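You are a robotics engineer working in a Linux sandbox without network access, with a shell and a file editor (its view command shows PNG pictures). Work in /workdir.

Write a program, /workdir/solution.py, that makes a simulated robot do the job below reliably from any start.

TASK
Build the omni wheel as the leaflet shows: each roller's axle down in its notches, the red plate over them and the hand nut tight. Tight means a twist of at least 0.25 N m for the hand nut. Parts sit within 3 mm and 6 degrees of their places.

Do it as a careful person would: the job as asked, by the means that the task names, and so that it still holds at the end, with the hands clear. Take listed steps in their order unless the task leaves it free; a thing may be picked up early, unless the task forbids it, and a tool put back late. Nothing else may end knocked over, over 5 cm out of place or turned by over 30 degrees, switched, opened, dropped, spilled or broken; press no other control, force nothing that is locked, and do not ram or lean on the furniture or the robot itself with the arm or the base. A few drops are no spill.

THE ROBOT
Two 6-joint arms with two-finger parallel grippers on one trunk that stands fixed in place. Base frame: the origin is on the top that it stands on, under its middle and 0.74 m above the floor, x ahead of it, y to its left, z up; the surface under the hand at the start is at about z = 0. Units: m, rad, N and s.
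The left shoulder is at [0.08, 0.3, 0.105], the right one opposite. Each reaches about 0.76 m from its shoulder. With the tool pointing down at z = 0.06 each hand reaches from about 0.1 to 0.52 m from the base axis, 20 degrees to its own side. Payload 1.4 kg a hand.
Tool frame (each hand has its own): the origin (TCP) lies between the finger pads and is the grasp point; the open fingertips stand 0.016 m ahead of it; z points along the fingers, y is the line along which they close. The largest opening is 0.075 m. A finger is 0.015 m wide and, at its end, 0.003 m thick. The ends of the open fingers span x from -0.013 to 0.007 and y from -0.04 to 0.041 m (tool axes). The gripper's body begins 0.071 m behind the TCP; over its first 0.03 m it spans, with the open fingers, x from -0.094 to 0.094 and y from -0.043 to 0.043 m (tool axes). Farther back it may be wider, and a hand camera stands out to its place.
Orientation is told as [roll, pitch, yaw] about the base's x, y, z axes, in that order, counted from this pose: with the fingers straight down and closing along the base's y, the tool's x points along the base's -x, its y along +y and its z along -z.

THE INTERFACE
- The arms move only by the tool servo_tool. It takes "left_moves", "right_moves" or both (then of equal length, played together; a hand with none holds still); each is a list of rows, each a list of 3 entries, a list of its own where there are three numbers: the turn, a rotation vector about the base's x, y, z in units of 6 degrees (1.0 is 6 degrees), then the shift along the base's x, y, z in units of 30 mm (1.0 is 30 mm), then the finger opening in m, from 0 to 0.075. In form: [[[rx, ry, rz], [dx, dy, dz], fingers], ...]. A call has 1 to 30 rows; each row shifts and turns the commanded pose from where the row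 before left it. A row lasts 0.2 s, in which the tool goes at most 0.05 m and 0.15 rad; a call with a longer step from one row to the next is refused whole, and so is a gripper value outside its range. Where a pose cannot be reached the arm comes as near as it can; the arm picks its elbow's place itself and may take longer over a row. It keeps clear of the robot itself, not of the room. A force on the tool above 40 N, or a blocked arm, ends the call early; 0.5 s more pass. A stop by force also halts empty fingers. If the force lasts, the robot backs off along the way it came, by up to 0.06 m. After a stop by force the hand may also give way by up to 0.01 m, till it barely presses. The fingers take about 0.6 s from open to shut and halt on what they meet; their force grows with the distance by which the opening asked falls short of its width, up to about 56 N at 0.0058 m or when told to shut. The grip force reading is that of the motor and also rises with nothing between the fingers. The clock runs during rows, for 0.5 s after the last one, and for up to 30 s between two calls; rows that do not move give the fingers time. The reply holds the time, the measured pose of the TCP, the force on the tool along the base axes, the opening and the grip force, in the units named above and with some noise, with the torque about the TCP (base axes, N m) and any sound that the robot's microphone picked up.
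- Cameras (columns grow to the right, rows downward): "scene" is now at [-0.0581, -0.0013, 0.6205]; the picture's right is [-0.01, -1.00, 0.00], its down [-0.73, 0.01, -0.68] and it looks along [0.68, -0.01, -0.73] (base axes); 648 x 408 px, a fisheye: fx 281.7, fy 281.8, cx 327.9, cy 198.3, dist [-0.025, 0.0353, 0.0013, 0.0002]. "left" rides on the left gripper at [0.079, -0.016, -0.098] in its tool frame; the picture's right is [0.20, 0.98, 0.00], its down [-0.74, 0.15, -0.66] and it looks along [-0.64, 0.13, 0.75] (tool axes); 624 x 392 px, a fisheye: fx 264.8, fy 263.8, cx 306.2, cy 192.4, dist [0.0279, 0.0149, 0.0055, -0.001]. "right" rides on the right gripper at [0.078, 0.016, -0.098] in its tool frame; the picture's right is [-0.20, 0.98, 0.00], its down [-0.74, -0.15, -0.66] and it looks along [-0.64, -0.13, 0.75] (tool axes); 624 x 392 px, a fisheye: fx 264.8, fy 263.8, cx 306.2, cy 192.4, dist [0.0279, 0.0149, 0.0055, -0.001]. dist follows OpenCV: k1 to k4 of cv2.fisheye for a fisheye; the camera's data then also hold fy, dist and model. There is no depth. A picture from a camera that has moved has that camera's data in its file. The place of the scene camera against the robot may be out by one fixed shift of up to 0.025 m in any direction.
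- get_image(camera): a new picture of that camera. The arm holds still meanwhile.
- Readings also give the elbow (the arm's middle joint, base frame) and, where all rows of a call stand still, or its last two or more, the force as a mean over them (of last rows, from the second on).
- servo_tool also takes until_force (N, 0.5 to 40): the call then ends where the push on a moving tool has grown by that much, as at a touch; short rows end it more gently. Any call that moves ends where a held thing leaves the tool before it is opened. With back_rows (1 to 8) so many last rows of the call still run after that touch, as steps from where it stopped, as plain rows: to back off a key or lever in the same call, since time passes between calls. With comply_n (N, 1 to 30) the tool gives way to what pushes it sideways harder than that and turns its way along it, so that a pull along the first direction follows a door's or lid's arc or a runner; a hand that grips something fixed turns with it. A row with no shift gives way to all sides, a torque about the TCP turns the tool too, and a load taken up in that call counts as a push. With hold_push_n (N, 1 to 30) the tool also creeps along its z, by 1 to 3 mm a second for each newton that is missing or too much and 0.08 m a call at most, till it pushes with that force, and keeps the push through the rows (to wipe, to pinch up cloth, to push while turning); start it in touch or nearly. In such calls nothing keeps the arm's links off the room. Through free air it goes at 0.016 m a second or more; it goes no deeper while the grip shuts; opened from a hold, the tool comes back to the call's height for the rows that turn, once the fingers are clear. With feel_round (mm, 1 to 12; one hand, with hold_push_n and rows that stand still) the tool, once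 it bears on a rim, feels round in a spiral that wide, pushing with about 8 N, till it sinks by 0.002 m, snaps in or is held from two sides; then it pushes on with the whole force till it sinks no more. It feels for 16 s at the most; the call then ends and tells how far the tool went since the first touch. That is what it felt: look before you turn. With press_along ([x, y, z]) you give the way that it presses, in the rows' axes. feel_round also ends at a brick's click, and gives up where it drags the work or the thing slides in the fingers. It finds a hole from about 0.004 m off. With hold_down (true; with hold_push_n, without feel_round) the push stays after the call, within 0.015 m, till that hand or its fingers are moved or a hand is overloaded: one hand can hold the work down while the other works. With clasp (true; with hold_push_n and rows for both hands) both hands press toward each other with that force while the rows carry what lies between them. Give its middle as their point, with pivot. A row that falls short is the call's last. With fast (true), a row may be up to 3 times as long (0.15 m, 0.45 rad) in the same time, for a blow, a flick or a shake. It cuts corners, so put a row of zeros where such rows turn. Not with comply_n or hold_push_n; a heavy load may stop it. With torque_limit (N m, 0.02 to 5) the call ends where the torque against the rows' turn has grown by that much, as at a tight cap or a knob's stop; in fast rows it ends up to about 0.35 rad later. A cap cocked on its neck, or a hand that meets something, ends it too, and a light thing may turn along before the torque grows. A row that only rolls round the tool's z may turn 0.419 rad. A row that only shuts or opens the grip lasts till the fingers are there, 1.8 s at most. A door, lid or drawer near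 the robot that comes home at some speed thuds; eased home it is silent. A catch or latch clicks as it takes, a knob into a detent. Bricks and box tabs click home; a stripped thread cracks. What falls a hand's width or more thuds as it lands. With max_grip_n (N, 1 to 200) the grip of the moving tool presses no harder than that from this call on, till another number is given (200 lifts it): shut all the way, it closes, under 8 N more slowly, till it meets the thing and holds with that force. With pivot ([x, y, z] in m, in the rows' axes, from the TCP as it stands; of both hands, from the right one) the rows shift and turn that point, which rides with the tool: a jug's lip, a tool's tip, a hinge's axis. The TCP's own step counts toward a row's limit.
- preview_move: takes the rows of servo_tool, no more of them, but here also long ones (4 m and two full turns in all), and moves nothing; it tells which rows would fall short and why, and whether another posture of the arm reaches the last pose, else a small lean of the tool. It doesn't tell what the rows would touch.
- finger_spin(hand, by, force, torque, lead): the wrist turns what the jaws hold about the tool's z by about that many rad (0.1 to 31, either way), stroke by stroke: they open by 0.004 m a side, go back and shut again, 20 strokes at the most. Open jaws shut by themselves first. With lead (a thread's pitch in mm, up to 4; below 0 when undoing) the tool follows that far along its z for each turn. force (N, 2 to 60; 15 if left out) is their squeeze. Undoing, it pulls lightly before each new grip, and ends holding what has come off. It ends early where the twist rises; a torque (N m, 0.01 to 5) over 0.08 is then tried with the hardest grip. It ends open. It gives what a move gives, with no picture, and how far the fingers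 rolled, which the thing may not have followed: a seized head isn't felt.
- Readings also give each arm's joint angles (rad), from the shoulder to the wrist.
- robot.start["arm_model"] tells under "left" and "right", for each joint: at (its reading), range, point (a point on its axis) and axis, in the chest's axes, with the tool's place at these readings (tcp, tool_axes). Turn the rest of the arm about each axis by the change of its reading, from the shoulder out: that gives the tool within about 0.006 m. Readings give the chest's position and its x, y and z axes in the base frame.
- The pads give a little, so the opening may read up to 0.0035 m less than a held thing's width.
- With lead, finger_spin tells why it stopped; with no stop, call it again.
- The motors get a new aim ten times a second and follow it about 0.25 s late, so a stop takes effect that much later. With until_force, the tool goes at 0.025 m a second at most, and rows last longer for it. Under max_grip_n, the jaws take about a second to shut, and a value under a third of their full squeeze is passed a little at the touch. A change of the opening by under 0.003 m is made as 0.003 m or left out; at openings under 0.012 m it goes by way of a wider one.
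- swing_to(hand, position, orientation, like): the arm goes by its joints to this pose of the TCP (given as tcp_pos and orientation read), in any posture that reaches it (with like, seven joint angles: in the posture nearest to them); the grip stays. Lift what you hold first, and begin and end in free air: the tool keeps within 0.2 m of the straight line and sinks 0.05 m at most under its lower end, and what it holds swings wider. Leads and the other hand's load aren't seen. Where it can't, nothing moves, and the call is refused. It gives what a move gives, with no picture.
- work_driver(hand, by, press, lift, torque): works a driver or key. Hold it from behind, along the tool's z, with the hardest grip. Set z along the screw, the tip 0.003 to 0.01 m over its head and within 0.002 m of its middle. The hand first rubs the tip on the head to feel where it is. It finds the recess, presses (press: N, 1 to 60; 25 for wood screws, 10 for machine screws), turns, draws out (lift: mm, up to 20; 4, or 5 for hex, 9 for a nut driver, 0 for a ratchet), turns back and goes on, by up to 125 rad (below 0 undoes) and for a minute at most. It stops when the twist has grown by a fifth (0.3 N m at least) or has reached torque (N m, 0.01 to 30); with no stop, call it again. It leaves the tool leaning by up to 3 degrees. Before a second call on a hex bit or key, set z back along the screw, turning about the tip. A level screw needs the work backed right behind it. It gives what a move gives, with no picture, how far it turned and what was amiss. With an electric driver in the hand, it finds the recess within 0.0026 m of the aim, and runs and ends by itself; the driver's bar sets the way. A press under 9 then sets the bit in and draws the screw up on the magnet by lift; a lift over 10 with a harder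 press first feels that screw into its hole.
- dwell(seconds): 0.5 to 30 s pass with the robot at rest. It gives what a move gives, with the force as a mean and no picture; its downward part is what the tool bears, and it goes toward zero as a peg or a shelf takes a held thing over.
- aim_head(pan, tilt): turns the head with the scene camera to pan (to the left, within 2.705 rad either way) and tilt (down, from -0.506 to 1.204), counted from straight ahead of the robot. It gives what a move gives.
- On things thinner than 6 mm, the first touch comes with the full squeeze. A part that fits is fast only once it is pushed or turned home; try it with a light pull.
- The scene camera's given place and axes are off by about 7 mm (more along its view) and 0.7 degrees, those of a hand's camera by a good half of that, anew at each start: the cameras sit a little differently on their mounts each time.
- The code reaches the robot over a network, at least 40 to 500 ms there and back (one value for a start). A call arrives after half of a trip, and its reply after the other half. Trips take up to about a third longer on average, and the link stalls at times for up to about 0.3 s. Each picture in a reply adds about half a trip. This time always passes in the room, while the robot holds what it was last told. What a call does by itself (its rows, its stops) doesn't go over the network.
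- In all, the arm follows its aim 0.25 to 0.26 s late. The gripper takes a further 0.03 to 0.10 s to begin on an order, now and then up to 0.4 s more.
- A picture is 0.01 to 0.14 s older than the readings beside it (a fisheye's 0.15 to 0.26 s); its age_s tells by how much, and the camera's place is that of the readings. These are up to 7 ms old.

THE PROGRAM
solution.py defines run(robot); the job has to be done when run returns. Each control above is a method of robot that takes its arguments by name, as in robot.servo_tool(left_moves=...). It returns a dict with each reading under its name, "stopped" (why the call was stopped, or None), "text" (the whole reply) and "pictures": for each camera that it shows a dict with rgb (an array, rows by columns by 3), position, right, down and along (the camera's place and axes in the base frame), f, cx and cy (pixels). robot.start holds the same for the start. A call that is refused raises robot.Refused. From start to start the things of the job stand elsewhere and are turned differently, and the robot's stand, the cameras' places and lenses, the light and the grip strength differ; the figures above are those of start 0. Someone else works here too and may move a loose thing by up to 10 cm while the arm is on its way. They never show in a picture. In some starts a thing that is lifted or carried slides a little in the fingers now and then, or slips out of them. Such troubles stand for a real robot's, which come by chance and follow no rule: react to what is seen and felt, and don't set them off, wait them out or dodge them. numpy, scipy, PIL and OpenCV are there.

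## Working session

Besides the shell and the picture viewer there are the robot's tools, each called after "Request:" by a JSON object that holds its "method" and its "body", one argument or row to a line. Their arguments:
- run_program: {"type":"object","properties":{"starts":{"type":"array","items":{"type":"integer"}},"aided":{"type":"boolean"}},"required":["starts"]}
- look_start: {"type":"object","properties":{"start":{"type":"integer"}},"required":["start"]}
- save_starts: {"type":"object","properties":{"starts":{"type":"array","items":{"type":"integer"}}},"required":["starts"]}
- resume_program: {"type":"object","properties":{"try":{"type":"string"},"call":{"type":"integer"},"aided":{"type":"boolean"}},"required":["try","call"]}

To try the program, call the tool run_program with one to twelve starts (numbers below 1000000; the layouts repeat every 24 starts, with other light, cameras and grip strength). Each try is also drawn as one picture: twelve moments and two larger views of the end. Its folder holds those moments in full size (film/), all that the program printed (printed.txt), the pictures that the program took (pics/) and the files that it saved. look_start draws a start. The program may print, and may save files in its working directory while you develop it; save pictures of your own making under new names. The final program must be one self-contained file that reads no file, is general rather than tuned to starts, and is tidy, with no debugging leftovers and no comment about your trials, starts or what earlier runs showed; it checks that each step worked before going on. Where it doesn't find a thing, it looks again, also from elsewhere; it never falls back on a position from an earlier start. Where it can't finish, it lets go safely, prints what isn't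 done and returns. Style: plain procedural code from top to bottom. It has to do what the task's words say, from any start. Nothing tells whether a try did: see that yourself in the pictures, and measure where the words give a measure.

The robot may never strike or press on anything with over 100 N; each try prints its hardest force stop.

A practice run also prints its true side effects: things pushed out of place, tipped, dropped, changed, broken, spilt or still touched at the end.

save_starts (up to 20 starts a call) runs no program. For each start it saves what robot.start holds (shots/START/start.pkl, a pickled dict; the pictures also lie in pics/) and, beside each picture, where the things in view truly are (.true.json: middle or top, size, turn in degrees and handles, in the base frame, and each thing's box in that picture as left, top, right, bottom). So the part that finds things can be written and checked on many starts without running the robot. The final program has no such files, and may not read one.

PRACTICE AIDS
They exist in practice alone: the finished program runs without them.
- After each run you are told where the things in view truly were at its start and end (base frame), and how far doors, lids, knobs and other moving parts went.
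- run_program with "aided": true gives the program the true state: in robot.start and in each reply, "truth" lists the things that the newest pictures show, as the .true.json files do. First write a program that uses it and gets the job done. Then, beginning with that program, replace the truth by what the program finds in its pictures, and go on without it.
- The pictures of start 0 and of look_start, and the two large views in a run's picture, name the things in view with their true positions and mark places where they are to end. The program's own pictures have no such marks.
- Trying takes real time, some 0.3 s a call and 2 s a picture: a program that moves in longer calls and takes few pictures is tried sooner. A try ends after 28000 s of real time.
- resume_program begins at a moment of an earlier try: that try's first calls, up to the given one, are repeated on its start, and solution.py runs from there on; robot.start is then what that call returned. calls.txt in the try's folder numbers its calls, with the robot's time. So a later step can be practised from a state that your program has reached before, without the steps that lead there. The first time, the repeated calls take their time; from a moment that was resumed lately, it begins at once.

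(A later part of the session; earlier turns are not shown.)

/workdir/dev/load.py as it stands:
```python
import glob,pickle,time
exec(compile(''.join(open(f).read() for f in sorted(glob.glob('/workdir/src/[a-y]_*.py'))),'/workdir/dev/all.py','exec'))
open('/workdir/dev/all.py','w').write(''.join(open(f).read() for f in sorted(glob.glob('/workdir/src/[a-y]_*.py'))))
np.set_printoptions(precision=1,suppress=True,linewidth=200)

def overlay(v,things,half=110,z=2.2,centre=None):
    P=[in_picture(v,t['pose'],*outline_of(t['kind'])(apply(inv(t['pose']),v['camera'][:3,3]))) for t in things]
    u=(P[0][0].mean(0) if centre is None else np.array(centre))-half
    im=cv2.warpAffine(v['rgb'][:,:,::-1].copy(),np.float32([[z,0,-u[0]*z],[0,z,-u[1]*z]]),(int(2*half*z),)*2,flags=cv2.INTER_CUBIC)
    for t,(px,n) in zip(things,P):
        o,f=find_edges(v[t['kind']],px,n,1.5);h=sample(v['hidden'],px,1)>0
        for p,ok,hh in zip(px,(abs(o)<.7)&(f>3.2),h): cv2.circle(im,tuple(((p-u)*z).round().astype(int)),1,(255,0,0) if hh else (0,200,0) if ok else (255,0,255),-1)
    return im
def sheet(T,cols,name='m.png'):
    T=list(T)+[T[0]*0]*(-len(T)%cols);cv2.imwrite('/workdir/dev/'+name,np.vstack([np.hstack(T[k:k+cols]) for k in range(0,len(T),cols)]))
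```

```bash
cd /workdir && dev/L 026_start30 176 310 'lag\|learn hub\|survey\|seats' 200 | head -150
```

```text
[176] > servo r 3 [-0.3 -0. 6.3] t 354.3 [ 401.1 -161.8 22.9] F [3.4, 2.1, 1.4] Tz 0.01 w 0.0225 
[177] > servo r 2 [0. 0. 0.] t 355.8 [ 400.5 -161.7 22.3] F [1.2, 0.4, -0.5] Tz 0.03 w 0.0304 
[178] > servo r 10 [-2.2 0.3 50. ] t 358.7 [ 396.7 -162.4 66. ] F [-0.3, -0.5, -0.4] Tz 0.0 w 0.0304 
[179] MARK roller 7 489
[181] > servo r 16 [ -92.1 -222.2 58.6] t 365.9 [ 307. -383.8 130.3] F [2.4, 0.2, 1.0] Tz 0.03 w 0.0745 
[181] grasp left roller [-14.7 216.5 10.8 0. -0. 99.8] 8.8 [ 75. -10. -0.]
[182] > servo l 30 [ 135.1 -264.7 39.7] t 375.0 [195.7 234.7 128.3] F [-2.3, -0.4, -2.4] Tz 0.09 w 0.055 
[183] > servo l 30 [-206.8 -24.1 -59. ] t 381.9 [-11. 209.3 72.2] F [0.6, 0.6, 0.9] Tz 0.05 w 0.055 
[184] > servo l 2 [ 0.1 0.3 -0.4] t 383.2 [-11.1 209.2 71.6] F [-0.1, -0.9, 0.4] Tz 0.03 w 0.055 
[186] learn roller fit 0.98 seen 1.00 sur 809 miss [ -4.3 -19.9 1.2 -4.2 -1.3 -0. ] err [-0.2 -0. -0.2 -1.5 -1.1 0.3] at [-10.6 216.2 12. -0.3 -0.6 94.4] ([-0.014, 0.216, 0.012], 99.0, 0)
[187] > servo l 8 [ 18. -0.4 -25.9] t 386.8 [ 2.7 210.6 50.3] F [-1.7, 0.7, 1.3] Tz 0.06 w 0.055 left hand out of reach, approached as far as the arm can: row 6 (row 6: the arm would meet the robot's 
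[189] learn roller fit 1.00 seen 1.00 sur 0 miss [ 0.5 -0.2 0.6 0.3 -1.1 -0.6] err [-0.2 -0.1 -0.2 -1.5 -1. 0.8] at [-11. 216.1 12. -0.2 -0.6 94.6] ([-0.014, 0.216, 0.012], 99.0, 0)
[190] > servo l 11 [ 1.7 2.1 -22.8] t 389.5 [ 2.8 211. 49.3] F [0.6, 0.0, 0.0] Tz 0.01 w 0.055 left hand out of reach, approached as far as the arm can: row 3 (row 3: the arm would meet the robot's bo
[191] > servo l 12 [ 4.9 0.9 -25.9] t 391.2 [ 2.8 211. 49.3] F [-0.3, 0.2, 0.2] Tz 0.0 w 0.055 left hand out of reach, approached as far as the arm can: row 4 (row 4: the arm would meet the robot's bo
[192] > servo l 12 [ 4.9 0.9 -25.9] t 392.9 [ 2.8 211. 49.3] F [-0.4, 0.1, 0.5] Tz 0.02 w 0.055 left hand out of reach, approached as far as the arm can: row 4 (row 4: the arm would meet the robot's b
[193] > servo l 12 [ 4.9 0.9 -25.9] t 394.8 [ 2.9 211. 49.2] F [1.1, 0.0, 0.1] Tz -0.03 w 0.055 left hand out of reach, approached as far as the arm can: row 5 (row 5: the arm would meet the robot's b
[193] ## Setback: the left arm fell short by 26 mm
[194] > servo l 12 [-1.1 -5.6 62. ] t 398.1 [ 1.1 206.3 108.6] F [-1.6, 1.2, 1.3] Tz 0.06 w 0.055 
[196] > servo l 30 [225.8 36.7 42.2] t 408.9 [226.2 242.7 150.5] F [-1.2, -1.2, -1.6] Tz -0.03 w 0.075 
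[197] > servo l 29 [-171.3 250.1 -62. ] t 415.6 [ 57.3 493.3 90.8] F [0.9, -0.1, 0.5] Tz 0.01 w 0.075 
[198] > servo r 14 [ 60.5 247.6 -24.2] t 419.4 [ 364. -137.4 107.4] F [-1.1, -1.4, 0.1] Tz 0.03 w 0.0745 
[200] > servo r 30 [-38.2 32.6 -11.4] t 427.1 [ 327.9 -103.3 96.9] F [1.4, 0.6, 1.8] Tz -0.02 w 0.0745 
[201] > servo r 14 [-11.4 28.7 -19.5] t 430.8 [316.4 -74.7 76.2] F [1.3, 1.6, 1.1] Tz -0.04 w 0.0745 
[202] room 0.3611939547397749 230.0
[202] MARK roller 7 561
[204] > servo r 30 [ -10.7 -307.3 51.2] t 440.8 [ 306.4 -383.2 126.1] F [6.4, -0.6, 2.5] Tz -0.04 w 0.0745 
[205] > servo r 3 [-1.4 -1.9 0.6] t 442.3 [ 304.8 -383.4 126.7] F [0.2, 0.0, -0.5] Tz 0.01 w 0.0745 
[205] grasp left roller [-14.7 216.3 10.7 0. -0. 99.8] 14.3 [180. 10. 0.]
[206] > servo l 30 [ -74.5 -316.3 37. ] t 450.1 [-19. 176.5 127.5] F [3.9, -0.1, -2.3] Tz -0.07 w 0.0379 
[207] > servo l 10 [ 11.6 42.8 -55.8] t 453.0 [ -6.5 218.2 72.6] F [-0.2, 0.6, 0.6] Tz -0.02 w 0.0379 
[208] learn roller fit 0.97 seen 1.00 sur 1 miss [ 1.6 -2.9 2.3 0.1 -2.7 2.1] err [-0.3 -0.4 -0.3 -1.7 -0.9 1.4] at [-11.1 216.1 12. -0.1 -0.5 95.7] ([-0.014, 0.216, 0.012], 99.0, 0)
[209] > servo l 8 [ 9. 1.9 -25. ] t 455.1 [ -5.7 218.9 70.5] F [-0.9, 0.6, 1.5] Tz -0.02 w 0.0379 left hand out of reach, approached as far as the arm can: row 2 (row 2: the arm would meet the robot's
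[210] > servo l 7 [ 8.2 2.1 -23.7] t 456.4 [ -5.7 218.8 70.4] F [0.5, 0.0, 0.8] Tz 0.02 w 0.0379 left hand out of reach, approached as far as the arm can: row 2 (row 2: the arm would meet the robot's 
[211] > servo l 7 [ 8.2 2.2 -23.6] t 457.7 [ -5.7 218.9 70.4] F [-0.4, -0.2, 2.0] Tz -0.01 w 0.0379 left hand out of reach, approached as far as the arm can: row 2 (row 2: the arm would meet the robot
[212] > servo l 7 [ 8.2 2.1 -23.6] t 459.0 [ -5.7 218.9 70.4] F [0.1, -0.4, 0.9] Tz 0.03 w 0.0379 left hand out of reach, approached as far as the arm can: row 2 (row 2: the arm would meet the robot's
[212] ## Setback: the left arm fell short by 25 mm
[213] > servo l 9 [-3.9 -1. 42.2] t 461.8 [ -9.9 217.7 110.5] F [1.1, 0.4, -1.1] Tz 0.01 w 0.0379 
[215] > servo l 30 [ 85. 263.1 -16.2] t 473.1 [ 74.7 479.9 95.1] F [1.7, -5.5, -2.9] Tz 0.07 w 0.075 
[216] > servo l 9 [-19.7 10. -6.3] t 475.8 [ 55.4 490.2 88.9] F [-0.9, -1.2, 0.1] Tz -0.02 w 0.075 
[217] > servo r 14 [ 60.9 249.3 -21.4] t 479.6 [ 364.1 -135.2 107.2] F [-2.4, -0.8, -0.6] Tz 0.05 w 0.0745 
[219] > servo r 30 [-54.8 34. -24.9] t 487.3 [ 311.8 -101.3 82. ] F [0.3, 0.8, 1.4] Tz -0.07 w 0.0745 
[220] > servo r 13 [ 5. 24.7 -5.6] t 490.8 [314.9 -75.4 76.5] F [0.1, -0.7, 1.0] Tz -0.02 w 0.0745 
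[221] room 0.38504025349642496 230.0
[221] MARK roller 7 617
[223] > servo r 30 [ -9.7 -307.2 48.6] t 500.7 [ 306.5 -382.8 123.4] F [-2.8, 1.4, -1.2] Tz 0.06 w 0.0745 
[224] > servo r 3 [-1.1 -1.8 0.6] t 502.1 [ 305.5 -385. 123.9] F [1.2, 0.3, 0.2] Tz 0.03 w 0.0745 
[224] grasp left roller [-14.7 216.4 10.7 0. -0. 99.8] 20.6 [ 60. -10. 0.]
[225] > servo l 30 [ 178.5 -273.8 61. ] t 511.3 [231.3 218.1 147.9] F [-2.3, 3.3, -1.6] Tz -0.05 w 0.054 
[226] > servo l 30 [-230.3 -11. -75.4] t 518.2 [ 1.6 204.6 75.6] F [1.0, -0.7, 0.9] Tz 0.0 w 0.054 
[227] > servo l 3 [ 0.9 1.2 -1.4] t 519.7 [ 2.7 206.2 73.8] F [0.0, 0.0, 0.2] Tz -0.02 w 0.054 
[229] learn roller fit 0.94 seen 1.00 sur 1 miss [ 0.6 2.4 -1.6 -2.7 -0.9 -1. ] err [-0.2 -0.2 -0.2 -1.7 -0.6 1.8] at [-10.8 216.1 12. -0.4 -0.9 95.7] ([-0.014, 0.216, 0.012], 99.0, 0)
[230] > servo l 8 [ 2.7 2.3 -27.7] t 522.5 [ 3.9 206.9 69.9] F [-0.5, -0.1, 1.0] Tz 0.01 w 0.054 left hand out of reach, approached as far as the arm can: row 3 (row 3: the arm would meet the robot's 
[231] > servo l 7 [ 2.8 2.3 -24.3] t 523.8 [ 3.9 206.8 69.9] F [0.1, 0.7, 1.1] Tz -0.01 w 0.054 left hand out of reach, approached as far as the arm can: row 2 (row 2: the arm would meet the robot's b
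[232] > servo l 7 [ 2.8 2.4 -24.3] t 525.1 [ 3.9 206.9 69.9] F [-0.4, 0.1, 0.7] Tz 0.03 w 0.054 left hand out of reach, approached as far as the arm can: row 2 (row 2: the arm would meet the robot's b
[233] > servo l 7 [ 2.8 2.3 -24.3] t 526.4 [ 3.9 206.9 69.9] F [1.3, 0.1, -0.4] Tz 0.04 w 0.054 left hand out of reach, approached as far as the arm can: row 2 (row 2: the arm would meet the robot's b
[233] ## Setback: the left arm fell short by 25 mm
[234] > servo l 9 [-1.8 -3.6 41.8] t 529.1 [ 1.4 204.7 109.5] F [-1.2, -0.7, -0.4] Tz -0.02 w 0.054 
[236] > servo l 30 [214.5 56.8 9. ] t 539.6 [217.4 260.3 120.4] F [1.7, -1.9, 1.3] Tz 0.05 w 0.075 
[237] > servo l 30 [-159.8 230.7 -29.7] t 546.5 [ 57.3 489.3 89.8] F [0.6, -1.4, -1.8] Tz -0.03 w 0.075 
[238] > servo l 2 [-0.5 0.3 -0.1] t 547.8 [ 56.9 489.3 89.6] F [0.4, -1.9, -0.1] Tz -0.03 w 0.075 
[239] > servo r 14 [ 65.6 252.3 -19.1] t 551.6 [ 369.1 -134.3 106.8] F [-2.5, -0.8, -1.2] Tz 0.01 w 0.0745 
[241] > servo r 30 [-49.9 34.5 -25.5] t 559.3 [321.1 -97.6 81.3] F [0.3, -0.7, 1.2] Tz -0.04 w 0.0745 
[242] > servo r 11 [-5.3 22.4 -4.2] t 562.4 [315.9 -76.4 76.7] F [0.3, 1.8, 1.0] Tz -0.07 w 0.0745 
[243] room 0.39944530907919895 230.0
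[243] MARK roller 7 693
[244] grasp right roller [-14.7 216.4 10.7 0. -0. 100. ] 28.6 [-24.6 18.7 -36. ]
[245] > servo r 30 [-337.5 282.6 37.9] t 572.5 [-21.2 206.3 118. ] F [-0.6, 3.5, 1.4] Tz -0.06 w 0.0 
[246] > servo r 5 [ 1. -8.4 -26.2] t 574.4 [-19.8 199.6 90.4] F [-0.8, -0.1, 0.6] Tz 0.02 w 0.0 
[247] learn roller fit 0.98 seen 1.00 sur 22474 miss [ 1.4 4.2 8.7 -0.2 -1. -0. ] err [ 0.6 0.3 -1.1 3.8 -2.9 -1.7] at [-15. 216.3 18. 0. -0. 98.9] ([-0.014, 0.216, 0.012], 99.0, 0)
[247] grasp right roller [-15. 216.3 18. 0. -0. 98.9] 26.0 [-23.2 18.7 -36. ]
[248] > servo r 4 [-4.1 0.3 9.4] t 576.8 [-23.7 197.4 91.1] F [0.6, -0.1, -1.6] Tz 0.0 w 0.0 
[249] learn roller fit 0.97 seen 1.00 sur 3 miss [-0.2 1.7 0.2 -1. -0.5 0.2] err [ 0.5 0.3 -1. 3.8 -3. -1.7] at [-15. 216.1 17.7 0. -0.1 98.9] ([-0.014, 0.216, 0.012], 99.0, 0)
[250] > servo r 8 [ -3.1 8.6 -25.6] t 580.0 [-27.9 207.5 74.6] F [0.1, -1.4, -0.3] Tz 0.02 w 0.0 
[251] > servo r 10 [ -1.2 7.3 -20.8] t 582.9 [-29.5 215.6 56.6] F [-1.6, -1.8, 1.5] Tz -0.01 w 0.0 
[253] > servo r 25 [ 7.2 -44.6 -9. ] t 589.4 [-23.9 172.1 40.8] F [0.5, 2.2, -0.7] Tz 0.02 w 0.0 
[255] > servo r 16 [ 5.1 -30.1 83.8] t 592.9 [-19.7 151.8 97.9] F [-0.2, -3.1, -3.7] Tz 0.01 w 0.0 right hand out of reach, approached as far as the arm can: row 10 (row 10: the arm would meet the rob
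[256] > servo r 7 [ 2.6 -11.7 27.9] t 594.2 [-19.6 151.8 97.8] F [0.1, 0.7, -2.2] Tz 0.01 w 0.0 right hand out of reach, approached as far as the arm can: row 2 (row 2: the arm would meet the robot's 
[257] > servo r 7 [ 2.5 -11.7 28. ] t 595.5 [-19.6 151.9 97.9] F [-0.8, 0.1, -1.6] Tz 0.01 w 0.0 right hand out of reach, approached as far as the arm can: row 2 (row 2: the arm would meet the robot's
[258] > servo r 7 [ 2.5 -11.8 27.9] t 596.8 [-19.5 151.9 98. ] F [-0.8, -0.4, -0.6] Tz -0.02 w 0.0 right hand out of reach, approached as far as the arm can: row 2 (row 2: the arm would meet the robot
[258] ## Setback: the right arm fell short by 30 mm
[259] > servo r 2 [0. 0. 0.] t 598.3 [-19.5 151.9 98. ] F [-0.2, 0.0, -0.9] Tz -0.01 w 0.0139 
[261] > servo l 4 [-0.3 0.8 0.1] t 602.2 [ 56.5 491.7 89.7] F [-0.4, 0.0, 0.0] Tz -0.03 w 0.075 
[262] > servo r 30 [ 382. -255.7 9.6] t 609.7 [ 361.2 -103.4 111.3] F [-0.6, 0.0, -0.5] Tz 0.02 w 0.0748 
[263] > servo r 6 [ 7.3 -27.8 -1.3] t 611.8 [ 369.6 -131.8 110.2] F [-1.4, -0.7, -1.8] Tz 0.01 w 0.0748 
[265] > servo r 30 [-48.7 29.8 -23. ] t 621.3 [ 320.9 -102.7 88.7] F [0.2, 0.7, 0.6] Tz -0.07 w 0.0748 
[266] > servo r 11 [-5.2 23.8 -9.5] t 624.4 [316.5 -79.3 77. ] F [-0.9, -1.9, 1.5] Tz -0.04 w 0.0748 
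[267] room 0.4017632906596458 230.0
[267] MARK roller 7 751
[269] > servo r 30 [ -8.6 -304.3 45.8] t 634.2 [ 308.9 -382.6 122.8] F [2.8, 0.1, 0.2] Tz 0.02 w 0.0748 
[270] > servo r 3 [-1.1 -1.9 0.6] t 635.8 [ 307.6 -385.1 122.7] F [1.9, -1.2, 0.7] Tz 0.02 w 0.0748 
[270] grasp left roller [-14.9 216.3 10.7 0. -0. 99.5] 28.9 [150. 10. 0.]
[271] > servo l 30 [ -5.3 -362.8 65.8] t 643.9 [ 51.8 130.2 155.5] F [-0.4, 2.4, -5.0] Tz 0.06 w 0.0469 
[272] > servo l 15 [-53. 92.7 -83.2] t 647.8 [ -2.7 220.9 74.7] F [1.3, -0.5, 2.2] Tz 0.0 w 0.0469 
[274] learn roller fit 0.98 seen 1.00 sur 1 miss [-0.6 -0.6 1.7 3. 1.6 -0. ] err [-0.3 -0.5 -0.2 -1.6 -0.8 1.8] at [ -9.9 216.3 12. -0.1 -0.5 95.8] ([-0.015, 0.216, 0.012], 98.0, 3)
[274] grasp left roller [ -9.9 216.3 12. -0.1 -0.5 95.8] 28.0 [150. 10. 10.]
[275] > servo l 7 [ 1.8 -6. 3.8] t 652.1 [ -0.4 216.8 76.6] F [-0.9, 0.9, 0.5] Tz 0.03 w 0.0469 
[277] learn roller fit 0.97 seen 1.00 sur 0 miss [ 0.9 -0.8 0.4 1.2 0.4 0.3] err [-0.2 -0.6 -0.4 -1.5 -0.8 1.7] at [ -9.7 216.4 12. -0. -0.4 95.8] ([-0.015, 0.216, 0.012], 98.0, 3)
[278] > servo l 8 [ 4.2 2.3 -27.4] t 654.8 [ -0.2 216.9 71.5] F [-0.8, 1.0, 1.2] Tz 0.03 w 0.0469 left hand out of reach, approached as far as the arm can: row 3 (row 3: the arm would meet the robot's
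[279] > servo l 7 [ 3.9 1.1 -22.2] t 656.1 [ -0.2 216.9 71.5] F [-0.7, 0.4, 1.2] Tz 0.0 w 0.0469 left hand out of reach, approached as far as the arm can: row 2 (row 2: the arm would meet the robot's 
[280] > servo l 7 [ 3.9 1.1 -22.2] t 657.4 [ -0.2 217. 71.5] F [-0.9, 1.5, 0.3] Tz 0.05 w 0.0469 left hand out of reach, approached as far as the arm can: row 2 (row 2: the arm would meet the robot's 
[281] > servo l 7 [ 3.9 1. -22.2] t 658.8 [ -0.2 217. 71.5] F [-0.7, 0.4, 0.4] Tz 0.01 w 0.0469 left hand out of reach, approached as far as the arm can: row 2 (row 2: the arm would meet the robot's b
[281] ## Setback: the left arm fell short by 23 mm
[282] > servo l 9 [-5.4 -2.5 42.8] t 661.5 [ -3.8 214.2 112.5] F [1.3, 0.0, -0.8] Tz -0.08 w 0.0469 
[284] > servo l 30 [254. 74.6 45. ] t 671.9 [248.1 288.6 157.7] F [1.2, -2.4, 0.2] Tz 0.08 w 0.075 
[285] > servo l 22 [-193.6 202.9 -70.1] t 677.2 [ 55.7 493.2 88.7] F [-0.1, 0.7, 0.8] Tz 0.01 w 0.075 
[286] > servo r 14 [ 60.2 250.3 -16.3] t 681.0 [ 364.7 -135. 107.6] F [-2.8, -1.2, -1.0] Tz 0.02 w 0.0748 
[288] > servo r 30 [-47.8 20.2 -15.7] t 688.6 [ 318.2 -114.8 92.9] F [2.7, 2.7, 0.8] Tz -0.05 w 0.0748 
[289] > servo r 13 [ -3.4 38.1 -15.2] t 692.2 [315.6 -76.6 76.7] F [-0.7, -0.1, 0.2] Tz -0.05 w 0.0748 
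[290] room 0.42756235612230487 230.0
[290] MARK roller 7 802
[292] > servo r 30 [ -6.5 -303.9 43.6] t 701.9 [ 311.4 -380.2 119. ] F [1.6, -0.9, -0.9] Tz 0.03 w 0.0748 
[293] > servo r 4 [-2.8 -4.7 0.4] t 703.6 [ 308. -386. 119.5] F [0.4, 0.2, 0.5] Tz 0.03 w 0.0748 
[293] grasp left roller [-14.9 216.2 10.8 0. -0. 99.5] 33.6 [180. 10. -10.]
[294] > servo l 30 [ 84.6 -434.3 81.6] t 712.6 [142.2 56.5 169.8] F [1.7, -0.5, 1.9] Tz -0.09 w 0.0379 
[295] > servo l 17 [-145.7 166.6 -96.4] t 716.9 [ -5.4 222.6 73.7] F [-1.4, 0.3, 0.6] Tz 0.0 w 0.0379 
[297] learn roller fit 0.98 seen 1.00 sur 0 miss [-0.7 0.6 0.4 -1.2 1.2 0.7] err [-0.2 -0.6 -0.3 -1.4 -0.9 1.5] at [ -9.4 216.5 12. -0.1 -0.5 95.9] ([-0.015, 0.216, 0.012], 98.0, 3)
[297] grasp left roller [ -9.4 216.5 12. -0.1 -0.5 95.9] 32.5 [ 90. -10. -10.]
[298] > servo l 25 [ 19.9 -12.9 1. ] t 724.6 [ 15.4 209. 74.1] F [0.0, -0.6, 1.3] Tz -0.01 w 0.0559 
[300] learn roller fit 0.94 seen 1.00 sur 2 miss [ 1.7 2.5 -2.7 -3.7 0.4 -1.8] err [ 0.2 -0.2 -0.3 -1.5 -1.2 1.7] at [-12.2 216.4 12. -0.2 -0.6 95.9] ([-0.015, 0.216, 0.012], 98.0, 3)
[301] > servo l 8 [ -4.5 4.3 -29.5] t 727.2 [ 15.6 209.4 73.6] F [0.9, -0.9, 0.2] Tz -0.02 w 0.0559 left hand out of reach, approached as far as the arm can: row 2 (row 2: the arm would meet the robot
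[302] > servo l 8 [ -5.5 5.7 -28.6] t 728.5 [ 15.6 209.4 73.6] F [1.2, -1.0, 0.5] Tz -0.03 w 0.0559 left hand out of reach, approached as far as the arm can: row 2 (row 2: the arm would meet the robot
[303] > servo l 8 [ -5.5 5.7 -28.6] t 729.7 [ 15.7 209.4 73.4] F [0.2, -1.4, 1.6] Tz -0.01 w 0.0559 left hand out of reach, approached as far as the arm can: row 2 (row 2: the arm would meet the robot
[304] > servo l 8 [ -5.6 5.7 -28.4] t 731.1 [ 15.7 209.4 73.4] F [0.2, -1.1, 0.1] Tz -0.03 w 0.0559 left hand out of reach, approached as far as the arm can: row 2 (row 2: the arm would meet the robot
[304] ## Setback: the left arm fell short by 29 mm
[305] > servo l 8 [ 3. -3.2 37.2] t 733.6 [ 18.3 207.4 107.8] F [-2.0, 1.7, -1.5] Tz 0.0 w 0.0559 
[307] > servo l 30 [183.4 77.1 26.5] t 743.5 [200.4 283.4 134.4] F [-1.0, -1.1, -1.4] Tz 0.03 w 0.075 
[308] > servo l 26 [-145.9 208.1 -46.2] t 749.6 [ 56.7 490.7 89.5] F [0.4, -2.0, 0.2] Tz -0.05 w 0.075 
[309] > servo r 14 [ 60.5 251.4 -13.6] t 753.4 [ 365.7 -134.8 107.3] F [-1.4, -0.9, -0.1] Tz 0.02 w 0.0748 
```

```bash
cd /workdir && cat src/d_look.py src/z_dev.py
```

```text
# ---------------------------------------------------------------- looking with the head

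def head_view(job):
    """A head picture in which the robot is masked, and so is all but the table once that is known."""
    picture = job["robot"].get_image(camera="scene")["pictures"]["scene"]
    view = prepare(picture, stated_camera(picture) @ job["head error"])
    balls = robot_balls(job, job["arms"])
    sphere = unit(np.column_stack(combinations(*[np.linspace(-1, 1, 4)] * 3)))
    view["hidden"] = mask_of(view, pose(), balls[:, None, :3] + balls[:, None, 3:] * sphere) | job["off table"]
    return view


def find_room(job):
    """Aims the head over the table, and finds the leaflet and the table's edges."""
    for pan, tilt in [(-0.15, 1.0), (0.2, 0.9), (-0.5, 0.9)]:
        command(job, "aim_head", pan=pan, tilt=tilt)
        command(job, "dwell", seconds=0.5)
        job.update({"head error": pose(), "off table": False})
        view = head_view(job)
        bare = dict(view, hidden=np.zeros_like(view["hidden"]))
        view["camera"] = true_head_camera(bare, [arm["stated"]["base"] for arm in job["arms"]])
        job["head error"] = inv(bare["camera"]) @ view["camera"]
        job["leaflet"] = find_leaflet(view)
        if job["leaflet"] is not None:
            leaflet = grown(leaflet_mask(view, job["leaflet"]), 1)
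            job["edges"] = find_table(dict(view, hidden=view["hidden"] | leaflet), job["leaflet"])
            ground = on_plane(view, np.dstack(np.indices(leaflet.shape)[::-1]), 0)
            job["off table"] = ~grown(~leaflet, 4) | (inside_table(job, ground) < -10 * MM)
            return
    raise RuntimeError("the leaflet and the table are not to be seen")


def inside_table(job, points):
    normals, distances = job["edges"]
    return np.min(distances - points @ normals.T, axis=-1)


def in_sight(view, kind, frame):
    """The share of a part that a picture would show."""
    return 1 - sample(view["hidden"], project(view, apply(frame, np.vstack(solid(kind)))), 1).mean()


def on_wheel(job, thing):
    """Whether a loose part lies on or against the wheel."""
    return bool(job["wheel"]) and apart(thing, job["wheel"]) < WHEEL_RADIUS + RADIUS[thing["kind"]] - 8 * MM


def strays(job, kind):
    return [thing for thing in job["things"] if thing["kind"] == kind and believable(thing) and on_wheel(job, thing)]


def note_parts(job, view, kind, middle, half):
    """Brings the map of loose parts up to date. What a picture can't show stays where it was last seen."""
    def within(thing):
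        place, distinct = thing["pose"][:3, 3], view["close"] or not on_wheel(job, thing)
        return distinct and abs(place[:2] - middle[:2]).max() < half and inside_table(job, place) > -10 * MM

    def outdated(thing):
        replaced = any(apart(thing, other) < 20 * MM for other in found)
        return thing["kind"] == kind and (replaced or within(thing) and in_sight(view, kind, thing["pose"]) > 0.9)

    if view["close"]:
        view = dict(view, hidden=view["hidden"] | leaflet_mask(view, job["leaflet"]))
    found = [thing for thing in find_parts(view, kind, middle, half) if within(thing)]
    job["things"] = found + [thing for thing in job["things"] if not outdated(thing)]


def survey(job, kinds=("roller", "plate", "nut")):
    """Looks over the whole table for the wheel, for loose parts and for bare places."""
    view, wheel = head_view(job), job["wheel"]
    found = find_parts(view, wheel["kind"] if wheel else "hub", *WHOLE_TABLE)
    found = [thing for thing in found if believable(thing) and thing["seen"] > 0.4]
    if found and (not wheel or apart(wheel, found[0]) > 25 * MM):
        job["wheel"] = found[0]
    pixels = project(view, job["grid"])
    job["bare"] = np.where(sample(view["hidden"], pixels, 1) > 0, job["bare"], sample(view["table"], pixels) > 0.5)
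    if job["wheel"]:
        rim = prism(circle(70 * MM), 10 * MM, 22 * MM)
        view["hidden"] |= mask_of(view, (found + [job["wheel"]])[0]["pose"], [rim])
    for kind in kinds:
        note_parts(job, view, kind, *WHOLE_TABLE)
    debug("survey", job, view)  #DBG


# ---------------------------------------------------------------- looking with a hand

def hand_view(job, arm):
    """A picture of a hand's camera, once it is still, in which the fingers and what they hold are masked."""
    for _ in range(5):
        picture = job["robot"].get_image(camera=arm["name"])["pictures"][arm["name"]]
        stated_mount = arm.setdefault("stated mount", inv(arm["read"]) @ stated_camera(picture))
        before, arm["read"] = arm["read"], stated_camera(picture) @ inv(stated_mount)
        if norm(difference(before, arm["read"])[0]) < 1.7 * MM:
            break
    view = prepare(picture, tool_of(arm) @ arm.setdefault("mount", stated_mount), close=True)
    load = [apply(arm["held"]["pose"], piece) for piece in solid(arm["held"]["kind"])] if arm["held"] else []
    view["hidden"] = grown(mask_of(view, tool_of(arm), finger_solid(arm["width"]) + load), 3)
    return view


def find_mount(job, arm):
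    """Finds how a camera truly sits on its hand, from where it sees the open fingers."""
    set_fingers(job, arm, WIDE_OPEN)
    for bearing in (70 * DEG, 0, -40 * DEG, 110 * DEG):
        view, edges = hand_view(job, arm), finger_outline(arm["width"])
        view["hidden"][:] = False
        fingers = fit_outline(view, "nut", lambda _: edges, tool_of(arm), [6 * MM] * 3 + [0.2 * DEG] * 3,
                              (20, 14, 10, 6, 3, 2, 1.5))
        debug("mount", arm, view, fingers)  #DBG
        if fingers["fit"] > 0.5:
            arm["mount"], arm["mount found"] = inv(fingers["pose"]) @ view["camera"], True
            return
        park(job, arm, bearing)
    raise RuntimeError(f"the {arm['name']} camera doesn't make out its fingers")


def learn(arm, view, found, mapped):
    """A Kalman step on the joints' errors and on the pose of a part that lies still. Gives that pose.

    Unless it is the part that this hand saw last, it is taken to lie level and near its place on the map.
    In the arm's ready posture, the place of its tool is taken as read.
    """
    read, ready = joints_for(arm["stated"], arm["read"]), link_frames(arm["stated"], READY_JOINTS)[-1]
    spoked, covariance = found["kind"] in SPOKED, arm["covariance"]
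    covariance[:6, :6] += np.eye(6) * (0.001**2 + 0.007**2 * norm(read - arm["last read"]))
    ray = np.r_[apply(inv(found["pose"]), view["camera"][:3, 3]), 0, 0, 0] * (0.003 if spoked else 0.012)
    noise = np.diag([0.25 * MM] * 3 + [0.2 * DEG if spoked else 2 * DEG] * 3) ** 2
    noise += np.outer(ray, ray) + 2 * found["covariance"]
    in_tool = arm["mount"] @ inv(view["camera"]) @ found["pose"]

    def offset(errors):
        return (ready - link_frames(arm["stated"], READY_JOINTS + errors)[-1])[..., :3, 3]

    def compare():
        errors = arm["errors"] + 1e-5 * np.eye(7, 6, -1)
        seen = pose(at=offset(errors)) @ link_frames(arm["stated"], read + errors)[-1] @ in_tool
        misses = np.array([to_vector(inv(arm["landmark"]) @ frame) for frame in seen])
        slopes = np.c_[(misses[0] - misses[1:]).T / 1e-5, np.eye(6)]
        return misses[0], slopes, inv(slopes @ covariance @ slopes.T + noise)

    miss, slopes, weight = compare()
    surprise = miss @ weight @ miss  #DBG
    if miss @ weight @ miss > 25:
        arm["landmark"] = pose(turn(Z, heading(found["pose"])), [*mapped[:2, 3], REST_HEIGHT[found["kind"]]])
        miss = np.maximum(compare()[0], [-1, -1, 0, -1, -1, -1])
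        doubt = np.maximum([4 * MM, 4 * MM, 0.7 * MM, 0.7 * DEG, 0.7 * DEG, 1], 0.7 * abs(miss))
        if found["kind"] in STUDDED:
            doubt[2:5] = 0.3 * MM, 0.1 * DEG, 0.1 * DEG
        covariance[6:], covariance[:, 6:] = 0, 0
        covariance[6:, 6:] = np.diag(doubt**2)
        miss, slopes, weight = compare()
    gain = covariance @ slopes.T @ weight
    covariance -= gain @ slopes @ covariance
    arm["covariance"] = (covariance + covariance.T) / 2
    arm["errors"] = arm["errors"] + gain[:6] @ miss
    arm["base"] = arm["stated"]["base"] + offset(arm["errors"])
    arm["landmark"] = arm["landmark"] @ from_vector(gain[6:] @ miss)
    arm["last read"], view["camera"] = read, tool_of(arm) @ arm["mount"]
    debug("learn", arm, view, found, miss, surprise)  #DBG
    return tool_of(arm) @ in_tool if spoked else arm["landmark"]


def measure_held(arm, view):
    """Finds how the part lies in the fingers. Tells whether the picture leaves no doubt about that."""
    held, tool = arm["held"], view["camera"] @ inv(arm["mount"])
    kind, before, fingers = held["kind"], tool @ held["pose"], finger_solid(arm["width"])
    view = dict(view, hidden=grown(mask_of(view, tool, fingers), 3))
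    unmoved = fit_outline(view, kind, outline_of(kind), before, [0.1 * MM] * 3 + [0.1 * DEG] * 3, (1.5,))["fit"] > 0.35
    if kind == "roller":
        view["hidden"] = grown(mask_of(view, tool, [piece[piece[:, 0] > 0] for piece in fingers]), 1)
    found = measure(view, kind, before)
    if found["fit"] < 0.8 and not unmoved:
        found = max(found, measure(view, kind, before, (20, 14, 9, 6, 4, 3, 2, 1.5)), key=lambda thing: thing["fit"])
    debug("held", arm, view, found, {"fit": unmoved})  #DBG
    if believable(found) and (found["fit"] > 0.68 or not unmoved):
        shift, spin = difference(before, found["pose"])
        slid = norm(np.cross(shift, unit((before - view["camera"])[:3, 3]))) > 0.5 * MM or norm(spin) > 5 * DEG
        held["looks"] = 1 if slid else held["looks"] + 1
        held["pose"] = inv(tool) @ between(before, found["pose"], 1 / min(held["looks"], 3))
    return believable(found) or unmoved


def is_seated(job, thing):
    """Whether a part that was seen is one of the rollers in the hub."""
    seats = (job["wheel"]["pose"] @ seat_of(np.arange(8)))[job["filled"] & (thing["kind"] == "roller")]
    return any(apart(thing, {"pose": seat}) < 9 * MM and abs(seat[:, 0] @ thing["pose"][:, 0]) > 0.97 for seat in seats)


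def locate(job, arm, thing, view):
    """Measures a part in a picture of a hand's camera. Tells whether it is there."""
    kind = thing["kind"]
    found = [measure(view, kind, thing["pose"])]
    if found[0]["fit"] < 0.85 or is_seated(job, found[0]):
        found += find_parts(view, kind, thing["pose"][:3, 3], 0.05)
    found = [other for other in found
             if believable(other) and apart(thing, other) < 0.06 + RADIUS[kind] and not is_seated(job, other)]
    if not found:
        debug("missing", arm, view, thing)  #DBG
        return False
    found = min(found, key=lambda other: apart(thing, other) - 0.04 * other["fit"])
    alike = round((heading(thing["pose"]) - heading(found["pose"])) / SYMMETRY[kind]) * SYMMETRY[kind]
    found = measure(view, kind, found["pose"] @ pose(turn(Z, alike)), (1.5,))
    thing.update(found, pose=learn(arm, view, found, thing["pose"]))
    return True


def look_at(job, arm, thing, view=None):
    """Measures a part and gives the picture. One that isn't there is struck off the map, and the step broken off."""
    view = view or hand_view(job, arm)
    if not locate(job, arm, thing, view):
        job["things"] = [other for other in job["things"] if other is not thing]
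        raise RuntimeError(f"the {thing['kind']} is not where it was last seen")
    return view


def off_seat(view, seat, roller):
    """How far a roller lies from a seat, across the line of sight."""
    ray = unit(seat[:3, 3] - view["camera"][:3, 3])
    return norm([*np.cross(roller[:3, 3] - seat[:3, 3], ray), 15 * MM * np.cross(roller[:3, 0], seat[:3, 0]) @ ray])


def check_seats(job, view):
    """Notes which of the seats in sight hold a roller, and which rollers lie loose on or by the hub."""
    hub, askew = job["wheel"]["pose"], []
    seats = hub @ seat_of(np.arange(8))
    stud = mask_of(view, hub, [prism(circle(6 * MM), HUB_TOP, STUD_TOP)])
    view = dict(view, hidden=view["hidden"] | view["red"] | stud)
    for index, seat in enumerate(seats):
        if in_sight(view, "roller", seat) > 0.8 and unit(view["camera"][:3, 3] - seat[:3, 3])[2] > 0.77:
            spread = [8 * MM] * 3 + [4 * DEG, 4 * DEG, 20 * DEG]
            roller = fit_outline(view, "roller", seated_outline, seat, spread, (3, 2, 1.5, 1.5))
            there = roller["fit"] > 0.5 and has_colour(view, "roller", seat)
            job["filled"][index] = there and off_seat(view, seat, roller["pose"]) < 1.5 * MM
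            job["things"] = [thing for thing in job["things"] if apart(thing, {"pose": seat}) > 12 * MM]
            if there and not job["filled"][index]:
                askew.append(dict(roller, kind="roller", pose=seat))
            debug("seat", index, view, seat, dict(roller, fit=roller["fit"] * there))  #DBG
    for seat in [*seats[job["filled"]], *(roller["pose"] for roller in askew)]:
        view["hidden"] |= grown(mask_of(view, seat, solid("roller")), 3)
    note_parts(job, view, "roller", hub[:3, 3], 0.09)
    job["things"] += askew
    debug("seats", job)  #DBG


def nut_on_stud(job, view):
    """The pose of the nut, or None if it isn't on the stud."""
    yaw, height = combinations(np.arange(4) * 15 * DEG, NUT_SEAT + np.array([2, 8]) * MM)
    spread = [0.07 * MM, 0.07 * MM, 6 * MM, 0.2 * DEG, 0.2 * DEG, 20 * DEG]
    nut = max((fit_outline(view, "nut", outline_of("nut"), guess, spread, (8, 5, 3, 2, 1.5))
               for guess in job["wheel"]["pose"] @ pose(turn(Z, yaw), np.outer(height, Z))), key=lambda fit: fit["fit"])
    debug("nut", job, view, nut)  #DBG
    return nut["pose"] if nut["fit"] > 0.46 and has_colour(view, "nut", nut["pose"]) else None


def inspect_wheel(job, arm, views):
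    """Looks at the wheel from several sides, unless a part lies loose on it. That also trues up the arm."""
    yaw, pitch = combinations(np.arange(24) * 15 * DEG, [0, 15 * DEG, 30 * DEG])
    rolls, is_open = [], job["wheel"]["kind"] == "hub"
    for _ in range(views):
        middle = job["wheel"]["pose"][:3, 3] * (1, 1, 0) + HUB_TOP * Z
        tools = pose(turn(Z, yaw) @ turn(Y, pitch) @ DOWN, middle) @ pose(at=(-0.018, 0, -0.085))
        roll = joints_for(arm, tools)[:, 5]
        costs = effort(job, arm, tools, WIDE_OPEN) + 6 * abs(pitch - len(rolls) % 2 * 24 * DEG)
        costs += sum(5 * np.exp(-(roll - other) ** 2) for other in rolls)
        if not np.isfinite(costs.min()):
            raise RuntimeError("the hand can't get over the wheel")
        rolls.append(roll[costs.argmin()])
        travel(job, arm, tools[costs.argmin()])
        view = hand_view(job, arm)
        if is_open and job["setbacks"]:
            note_parts(job, view, "plate", middle, 0.12)
            if strays(job, "plate"):
                raise RuntimeError("the plate lies loose on the hub")
        look_at(job, arm, job["wheel"], view)
        if is_open:
            check_seats(job, view)
            if strays(job, "roller"):
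                break
    return view


import pickle as _pk, time as _tm, traceback as _tb, os as _os, builtins as _bi
np.set_printoptions(precision=1, suppress=True, linewidth=220)
_S = {"n": 0, "truth": [], "pic": 0, "t0": _tm.time(), "seat": []}
_log = open("dbg.txt", "w", buffering=1)
def dlog(*a): _bi.print(f"[{_S['n']}]", *a, file=_log)
def print(*a):
    dlog("##", *a)
    if a[0] not in ("square", "table", "Looking again:", "Setback:", "Parking elsewhere:"): _bi.print(f"[{_S['n']}]", *a)
class _Proxy:
    def __init__(s, r): s._r = r; s.start = r.start; s.Refused = r.Refused
    def __getattr__(s, name):
        def call(**k):
            r = getattr(s._r, name)(**k); _S["n"] += 1
            if name == "get_image": _S["truth"] = r.get("truth", []); _S["pic"] += 1
            else:
                h = "left" if "left_moves" in k or k.get("hand") == "left" else "right"; rows = k.get(h + "_moves", [])
                o = {a: b for a, b in k.items() if "moves" not in a}
                dlog("  >", name[:5], h[0], len(rows), np.sum([x[1] for x in rows], 0) * 30, o or "", "t", r.get("time"), np.array(r[h + "_tcp_pos"]) * 1000, "F", r[h + "_ft_force"], "Tz", r[h + "_torque"][2], "w", r[h + "_grip_width"], r["stopped"] or "",
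                     *[l for l in r["text"].split("\n") if l and not l.startswith(("left_", "right_", "left j", "right j", "time", "chest", "head pan"))])
            return r
        return call
def _true(kind, at):
    c = [t for t in _S["truth"] if t["name"].endswith(kind)]
    return min(c, key=lambda t: norm(t["centre"] - at)) if c else None
def _mm(T): v = to_vector(T); return np.r_[v[:3] / MM, v[3:] / DEG]
def _keep(tag, view, **k):
    if KEEP:
        _os.makedirs("v", exist_ok=True)
        pic = {a: view[a] for a in ("f", "fy", "cx", "cy", "dist", "position", "right", "down", "along")}
        _pk.dump(dict(pic=pic, png=cv2.imencode(".png", view["rgb"])[1], camera=view["camera"], close=view["close"], hidden=np.packbits(view["hidden"]), truth=_S["truth"], **k), open(f"v/{_S['n']:04d}_{tag}.pkl", "wb"))
def debug(tag, *a):
    if tag == "survey":
        job, view = a; dlog("survey", *[f"{t['kind'][0]}{t['fit']:.2f}{(t['pose'][:2,3]*1000).round()}" for t in filter(None, [job["wheel"]] + job["things"])]); _keep(tag, view, things=job["things"])
    elif tag == "mount":
        arm, view, f = a; dlog("mount", arm["name"], round(f["fit"], 2), _mm(inv(tool_of(arm)) @ f["pose"])); _keep(tag, view, arm=arm)
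    elif tag == "learn":
        arm, view, f, miss, sur = a; L = arm["landmark"]; t = _true(f["kind"], L[:3, 3])
        dlog("learn", f["kind"], f"fit {f['fit']:.2f} seen {f['seen']:.2f} sur {sur:.0f} miss", np.r_[miss[:3] / MM, miss[3:] / DEG], "err", arm["errors"] / DEG, "at", _mm(L), (t["centre"], t["yaw"], t["tilt"]) if t else "")
        _keep(tag, view, arm=arm, things=[dict(f, pose=L)])
    elif tag == "held":
        arm, view, f, u = a; H = arm["mount"] @ inv(view["camera"]) @ f["pose"]; t = _true(f["kind"], f["pose"][:3, 3])
        dlog("held", f["kind"], f"fit {f['fit']:.2f}/{u['fit']:.2f} seen {f['seen']:.2f}", H[:3, 3] / MM, "axis", H[:3, 0 if f["kind"] == "roller" else 2] / DEG, "was", arm["held"]["pose"][:3, 3] / MM, "at", f["pose"][:3, 3] / MM, (t["centre"], t["yaw"], t["tilt"]) if t else ""); _keep(tag, view, arm=arm, things=[f])
    elif tag == "missing":
        arm, view, t = a; dlog("missing", t["kind"], _mm(t["pose"])); _keep(tag, view, arm=arm, things=[t])
    elif tag == "seat":
        i, view, seat, r = a; _S["seat"].append(f"{i}:{r['fit']:.2f}/{off_seat(view, seat, r['pose'])/MM:.1f}" if r["fit"] else f"{i}:-")
    elif tag == "seats":
        dlog("seats", a[0]["filled"] * 1, *_S["seat"]); _S["seat"] = []
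    elif tag == "grasp":
        arm, t, c, hold = a; dlog("grasp", arm["name"], t["kind"], _mm(t["pose"]), round(c, 1), Rotation.from_matrix(hold[:3, :3] @ DOWN).as_euler("ZXY", True))
    elif tag == "line":
        R = tool_of(_S["job"]["builder"])[:3, :3]; dlog("line", a[0] / MM, a[1] @ R / MM, a[2] @ R / DEG)
    elif tag == "nut":
        job, view, f = a; t = _true("nut", np.zeros(3)); h = _true("hub", np.zeros(3)); dlog("nut", round(f["fit"], 2), _mm(inv(job["wheel"]["pose"]) @ f["pose"]), *[(x["centre"], x["yaw"], x["tilt"]) for x in (t, h) if x]); _keep(tag, view, things=[dict(f, kind="nut")])
    elif tag == "put": dlog("put", a[0]["name"], _mm(a[1]), round(a[2], 1))
    elif tag == "down": dlog("down", _mm(a[0]["pose"]))
    elif tag == "mark":
        job = a[0]; _S["job"] = job; dlog("MARK", *a[1:], round(_tm.time() - _S["t0"])); _pk.dump({k: v for k, v in job.items() if k != "robot"}, open(f"job{_S['n']}.pkl", "wb"))
    else: dlog(tag, *a)
def restore(robot, path):
    job = _pk.load(open(path, "rb")); job["robot"] = _Proxy(robot); _S["job"] = job; _S["n"] = int(path.split("job")[-1][:-4]); return job
KEEP = True
```

```bash
cd /workdir && dev/L 026_start30 310 720 'lag\|learn hub\|survey\|seats\|  > \|room\|MARK' 170 | head -60; ls runs/026_start30 runs/026_start30/film; cat dev/t_body.py; ls runs/024_start6 runs/025_start8
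```

```text
[316] grasp left roller [-14.9 216.3 10.7 0. -0. 99.5] 37.7 [180. 10. -10.]
[319] learn roller fit 0.97 seen 1.00 sur 1 miss [-1.8 -2.1 1.4 0.9 3.2 0.1] err [ 0.2 -0.5 -0.4 -1.6 -1.6 1.6] at [-13. 216.4 12. -0.1 -0.3 96. ] ([-0.015, 0.216, 0.012]
[323] ## Setback: the left arm fell short by 26 mm
[333] grasp right roller [-14.9 216.4 10.7 0. -0. 99.4] 44.9 [-23.8 18.7 -36. ]
[335] learn roller fit 0.98 seen 1.00 sur 21857 miss [ 1.9 4.3 7.9 -2.2 0.2 0. ] err [ 0.6 0.2 -2.4 5.3 -2.9 -2. ] at [-15.6 216.7 17. -0.2 -0.1 98.2] ([-0.015, 0.216, 0.
[335] grasp right roller [-15.6 216.7 17. -0.2 -0.1 98.2] 42.6 [-22.3 18.9 -36. ]
[337] learn roller fit 0.98 seen 1.00 sur 0 miss [-0.7 -0.2 0.5 -1. 0.7 -0. ] err [ 0.6 0.2 -2.5 5.3 -2.9 -2.1] at [-15.6 216.6 17.5 -0.3 -0.2 98.2] ([-0.015, 0.216, 0.01
[346] ## Setback: the right arm fell short by 29 mm
[354] ## Looking again: the right arm fell short by 462 mm
[369] grasp left roller [ -9.2 216.8 10.8 -0. -0. 95. ] 47.9 [ 90. -10. 10.]
[373] learn roller fit 1.00 seen 1.00 sur 5 miss [ 0.9 -4.7 -2. -7. 2.1 -3.6] err [ 0.8 -0. -0.7 -1.7 -2.3 1.5] at [-11.8 216.6 12. -0.5 -0.6 95.5] ([-0.009, 0.217, 0.012
[377] ## Setback: the left arm fell short by 19 mm
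[388] grasp right roller [ -9.1 216.8 10.8 0. -0. 95. ] 55.1 [ -7.7 9.6 -39. ]
[390] learn roller fit 0.99 seen 1.00 sur 22025 miss [ 1.9 3.5 7.4 -0.3 1.8 0. ] err [ 0.6 0.2 -3.2 6. -2.9 -2.1] at [ -9.8 217.4 17. -0.4 0.4 94.3] ([-0.009, 0.217, 0.01
[390] grasp right roller [ -9.8 217.4 17. -0.4 0.4 94.3] 52.8 [ -6.6 9.6 -39.5]
[392] learn roller fit 0.97 seen 1.00 sur 0 miss [-0.5 -0. 0.3 0.2 1.2 -0.1] err [ 0.6 0.2 -3.2 5.9 -2.9 -2.1] at [ -9.9 217.4 17.4 -0.6 0.5 94.2] ([-0.009, 0.217, 0.012]
[401] ## Setback: the right arm fell short by 44 mm
[406] ## Setback: the right arm fell short by 22 mm
[417] grasp left roller [ -8.7 215.9 11. -0. 0. 84.7] 56.4 [165. 10. 10.]
[420] learn roller fit 0.98 seen 1.00 sur 29 miss [-0.5 1.7 1.6 1.1 -1.8 0. ] err [ 0.6 -0.3 -0.7 -1.6 -2.1 1.7] at [ -9.2 215.6 12.2 0.2 -0.1 82.9] ([-0.008, 0.216, 0.01
[424] ## Setback: the left arm fell short by 23 mm
[436] grasp left roller [ -8.7 215.9 11. -0. 0. 84.7] 61.1 [105. -10. -20.]
[441] ## Setback: the left arm fell short by 25 mm
[451] grasp right roller [ -8.7 216. 10.9 -0. 0. 85.1] 69.1 [ 2.2 9.6 -39. ]
[454] learn roller fit 1.00 seen 1.00 sur 21565 miss [ 1.3 2.8 7.3 0.3 1.1 -0. ] err [ 0.6 0.2 -3.6 6.4 -2.9 -2.4] at [ -9. 216.4 16.9 -0.1 0.1 83.5] ([-0.008, 0.216, 0.0
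[454] grasp right roller [ -9. 216.4 16.9 -0.1 0.1 83.5] 67.1 [ 4. 9.6 -39.2]
[456] learn roller fit 1.00 seen 1.00 sur 1 miss [-0.5 0.3 0.3 2.1 1.2 0.1] err [ 0.6 0.2 -3.5 6.3 -2.9 -2.3] at [ -9.1 216.5 17.2 -0.1 0.2 83.6] ([-0.008, 0.216, 0.012],
[465] ## Setback: the right arm fell short by 44 mm
[470] ## Setback: the right arm fell short by 22 mm
[517] ## Setback: no loose roller is to be found within reach
[565] ## Setback: no loose roller is to be found within reach
[613] ## Setback: no loose roller is to be found within reach
[660] ## Setback: no loose roller is to be found within reach
[706] ## Setback: no loose roller is to be found within reach
[707] ## Not done: 1 rollers are not seated, the plate is not on and the hand nut is not tight.

runs/026_start30:
calls.txt
dbg.txt
film
film.png
job104.pkl
job124.pkl
job144.pkl
job179.pkl
job20.pkl
job202.pkl
job221.pkl
job243.pkl
job267.pkl
job290.pkl
job313.pkl
job332.pkl
job366.pkl
job387.pkl
job40.pkl
job414.pkl
job433.pkl
job450.pkl
job478.pkl
job525.pkl
job573.pkl
job60.pkl
job621.pkl
job668.pkl
job80.pkl
pics
printed.txt
solution.py
v

runs/026_start30/film:
00_0s.png
01_224s.png
02_599s.png
03_1058s.png
04_1288s.png
05_1417s.png
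06_1562s.png
07_1624s.png
08_1698s.png
09_1757s.png
10_1830s.png
11_1894s.png
from load import *
import re,collections
D=pickle.load(open('/workdir/runs/025_start8/prev.pkl','rb'))
arms={'left':new_arm('left',1),'right':new_arm('right',-1)}
B=[[],[],[]];cnt=collections.Counter()
for k,(n,op,aims,text,oj) in enumerate(D):
    g=0 if k<400 else 1 if k<650 else 2
    m=re.search(r'\(row (\d+): (.*?); short by ([\d.]+) m',text)
    cnt[g,m and m[2][:30]]+=1
    if m and 'body' in m[2] and int(m[1])>9:
        r=int(m[1]);s=norm(difference(aims[r-1],aims[r])[0])
        T=between(aims[r],aims[r-1],min(float(m[3])/s,1));B[g].append((n,op,T,oj))
if __name__=='__main__':
  print(cnt)
  im=np.full((700,1500,3),255,np.uint8)
  for g in range(3):
    c=arms['left']['base'] if g<2 else np.zeros(3);G=[]
    for n,op,T,oj in B[g]:
        a=arms[n];mid,rad=arm_balls(a,joints_for(a,T),op)
        o=dict(arms['right' if n=='left' else 'left'],width=.075);o['read']=link_frames(o,oj)[-1]
        job=dict(arms=[a,o],things=[],wheel=None,leaflet=pose(at=(5,5,0)),edges=(np.array([X]),[9]))
        G.append(clearance(job,a,joints_for(a,T)[None],op)[0][0]*1000)
        # where the body's axis lies in the tool's level frame
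        yaw=np.arctan2(-T[0,1],T[1,1]);p=turn(Z,-yaw)@(c-T[:3,3]);pitch=np.arcsin(-(turn(Z,-yaw)@T[:3,2])[0])/DEG
        col=(0,0,255) if pitch>10 else (0,160,0) if pitch>-10 else (255,0,0) if pitch>-30 else (0,0,0)
        cv2.circle(im,(int(250+500*g+p[1]*1500),int(350-p[0]*1500)),3,col,-1 if T[2,3]<.05 else 1)
    cv2.circle(im,(250+500*g,350),150,(200,200,200),1);cv2.circle(im,(250+500*g,350),3,(0,0,0),1)
    print(g,len(G),np.percentile(G,[0,5,25,50,75,95,100]))
  cv2.imwrite('m.png',im)
runs/024_start6:
calls.txt
dbg.txt
film
film.png
pics
printed.txt
solution.py

runs/025_start8:
calls.txt
dbg.txt
film
film.png
pics
prev.pkl
printed.txt
solution.py
```

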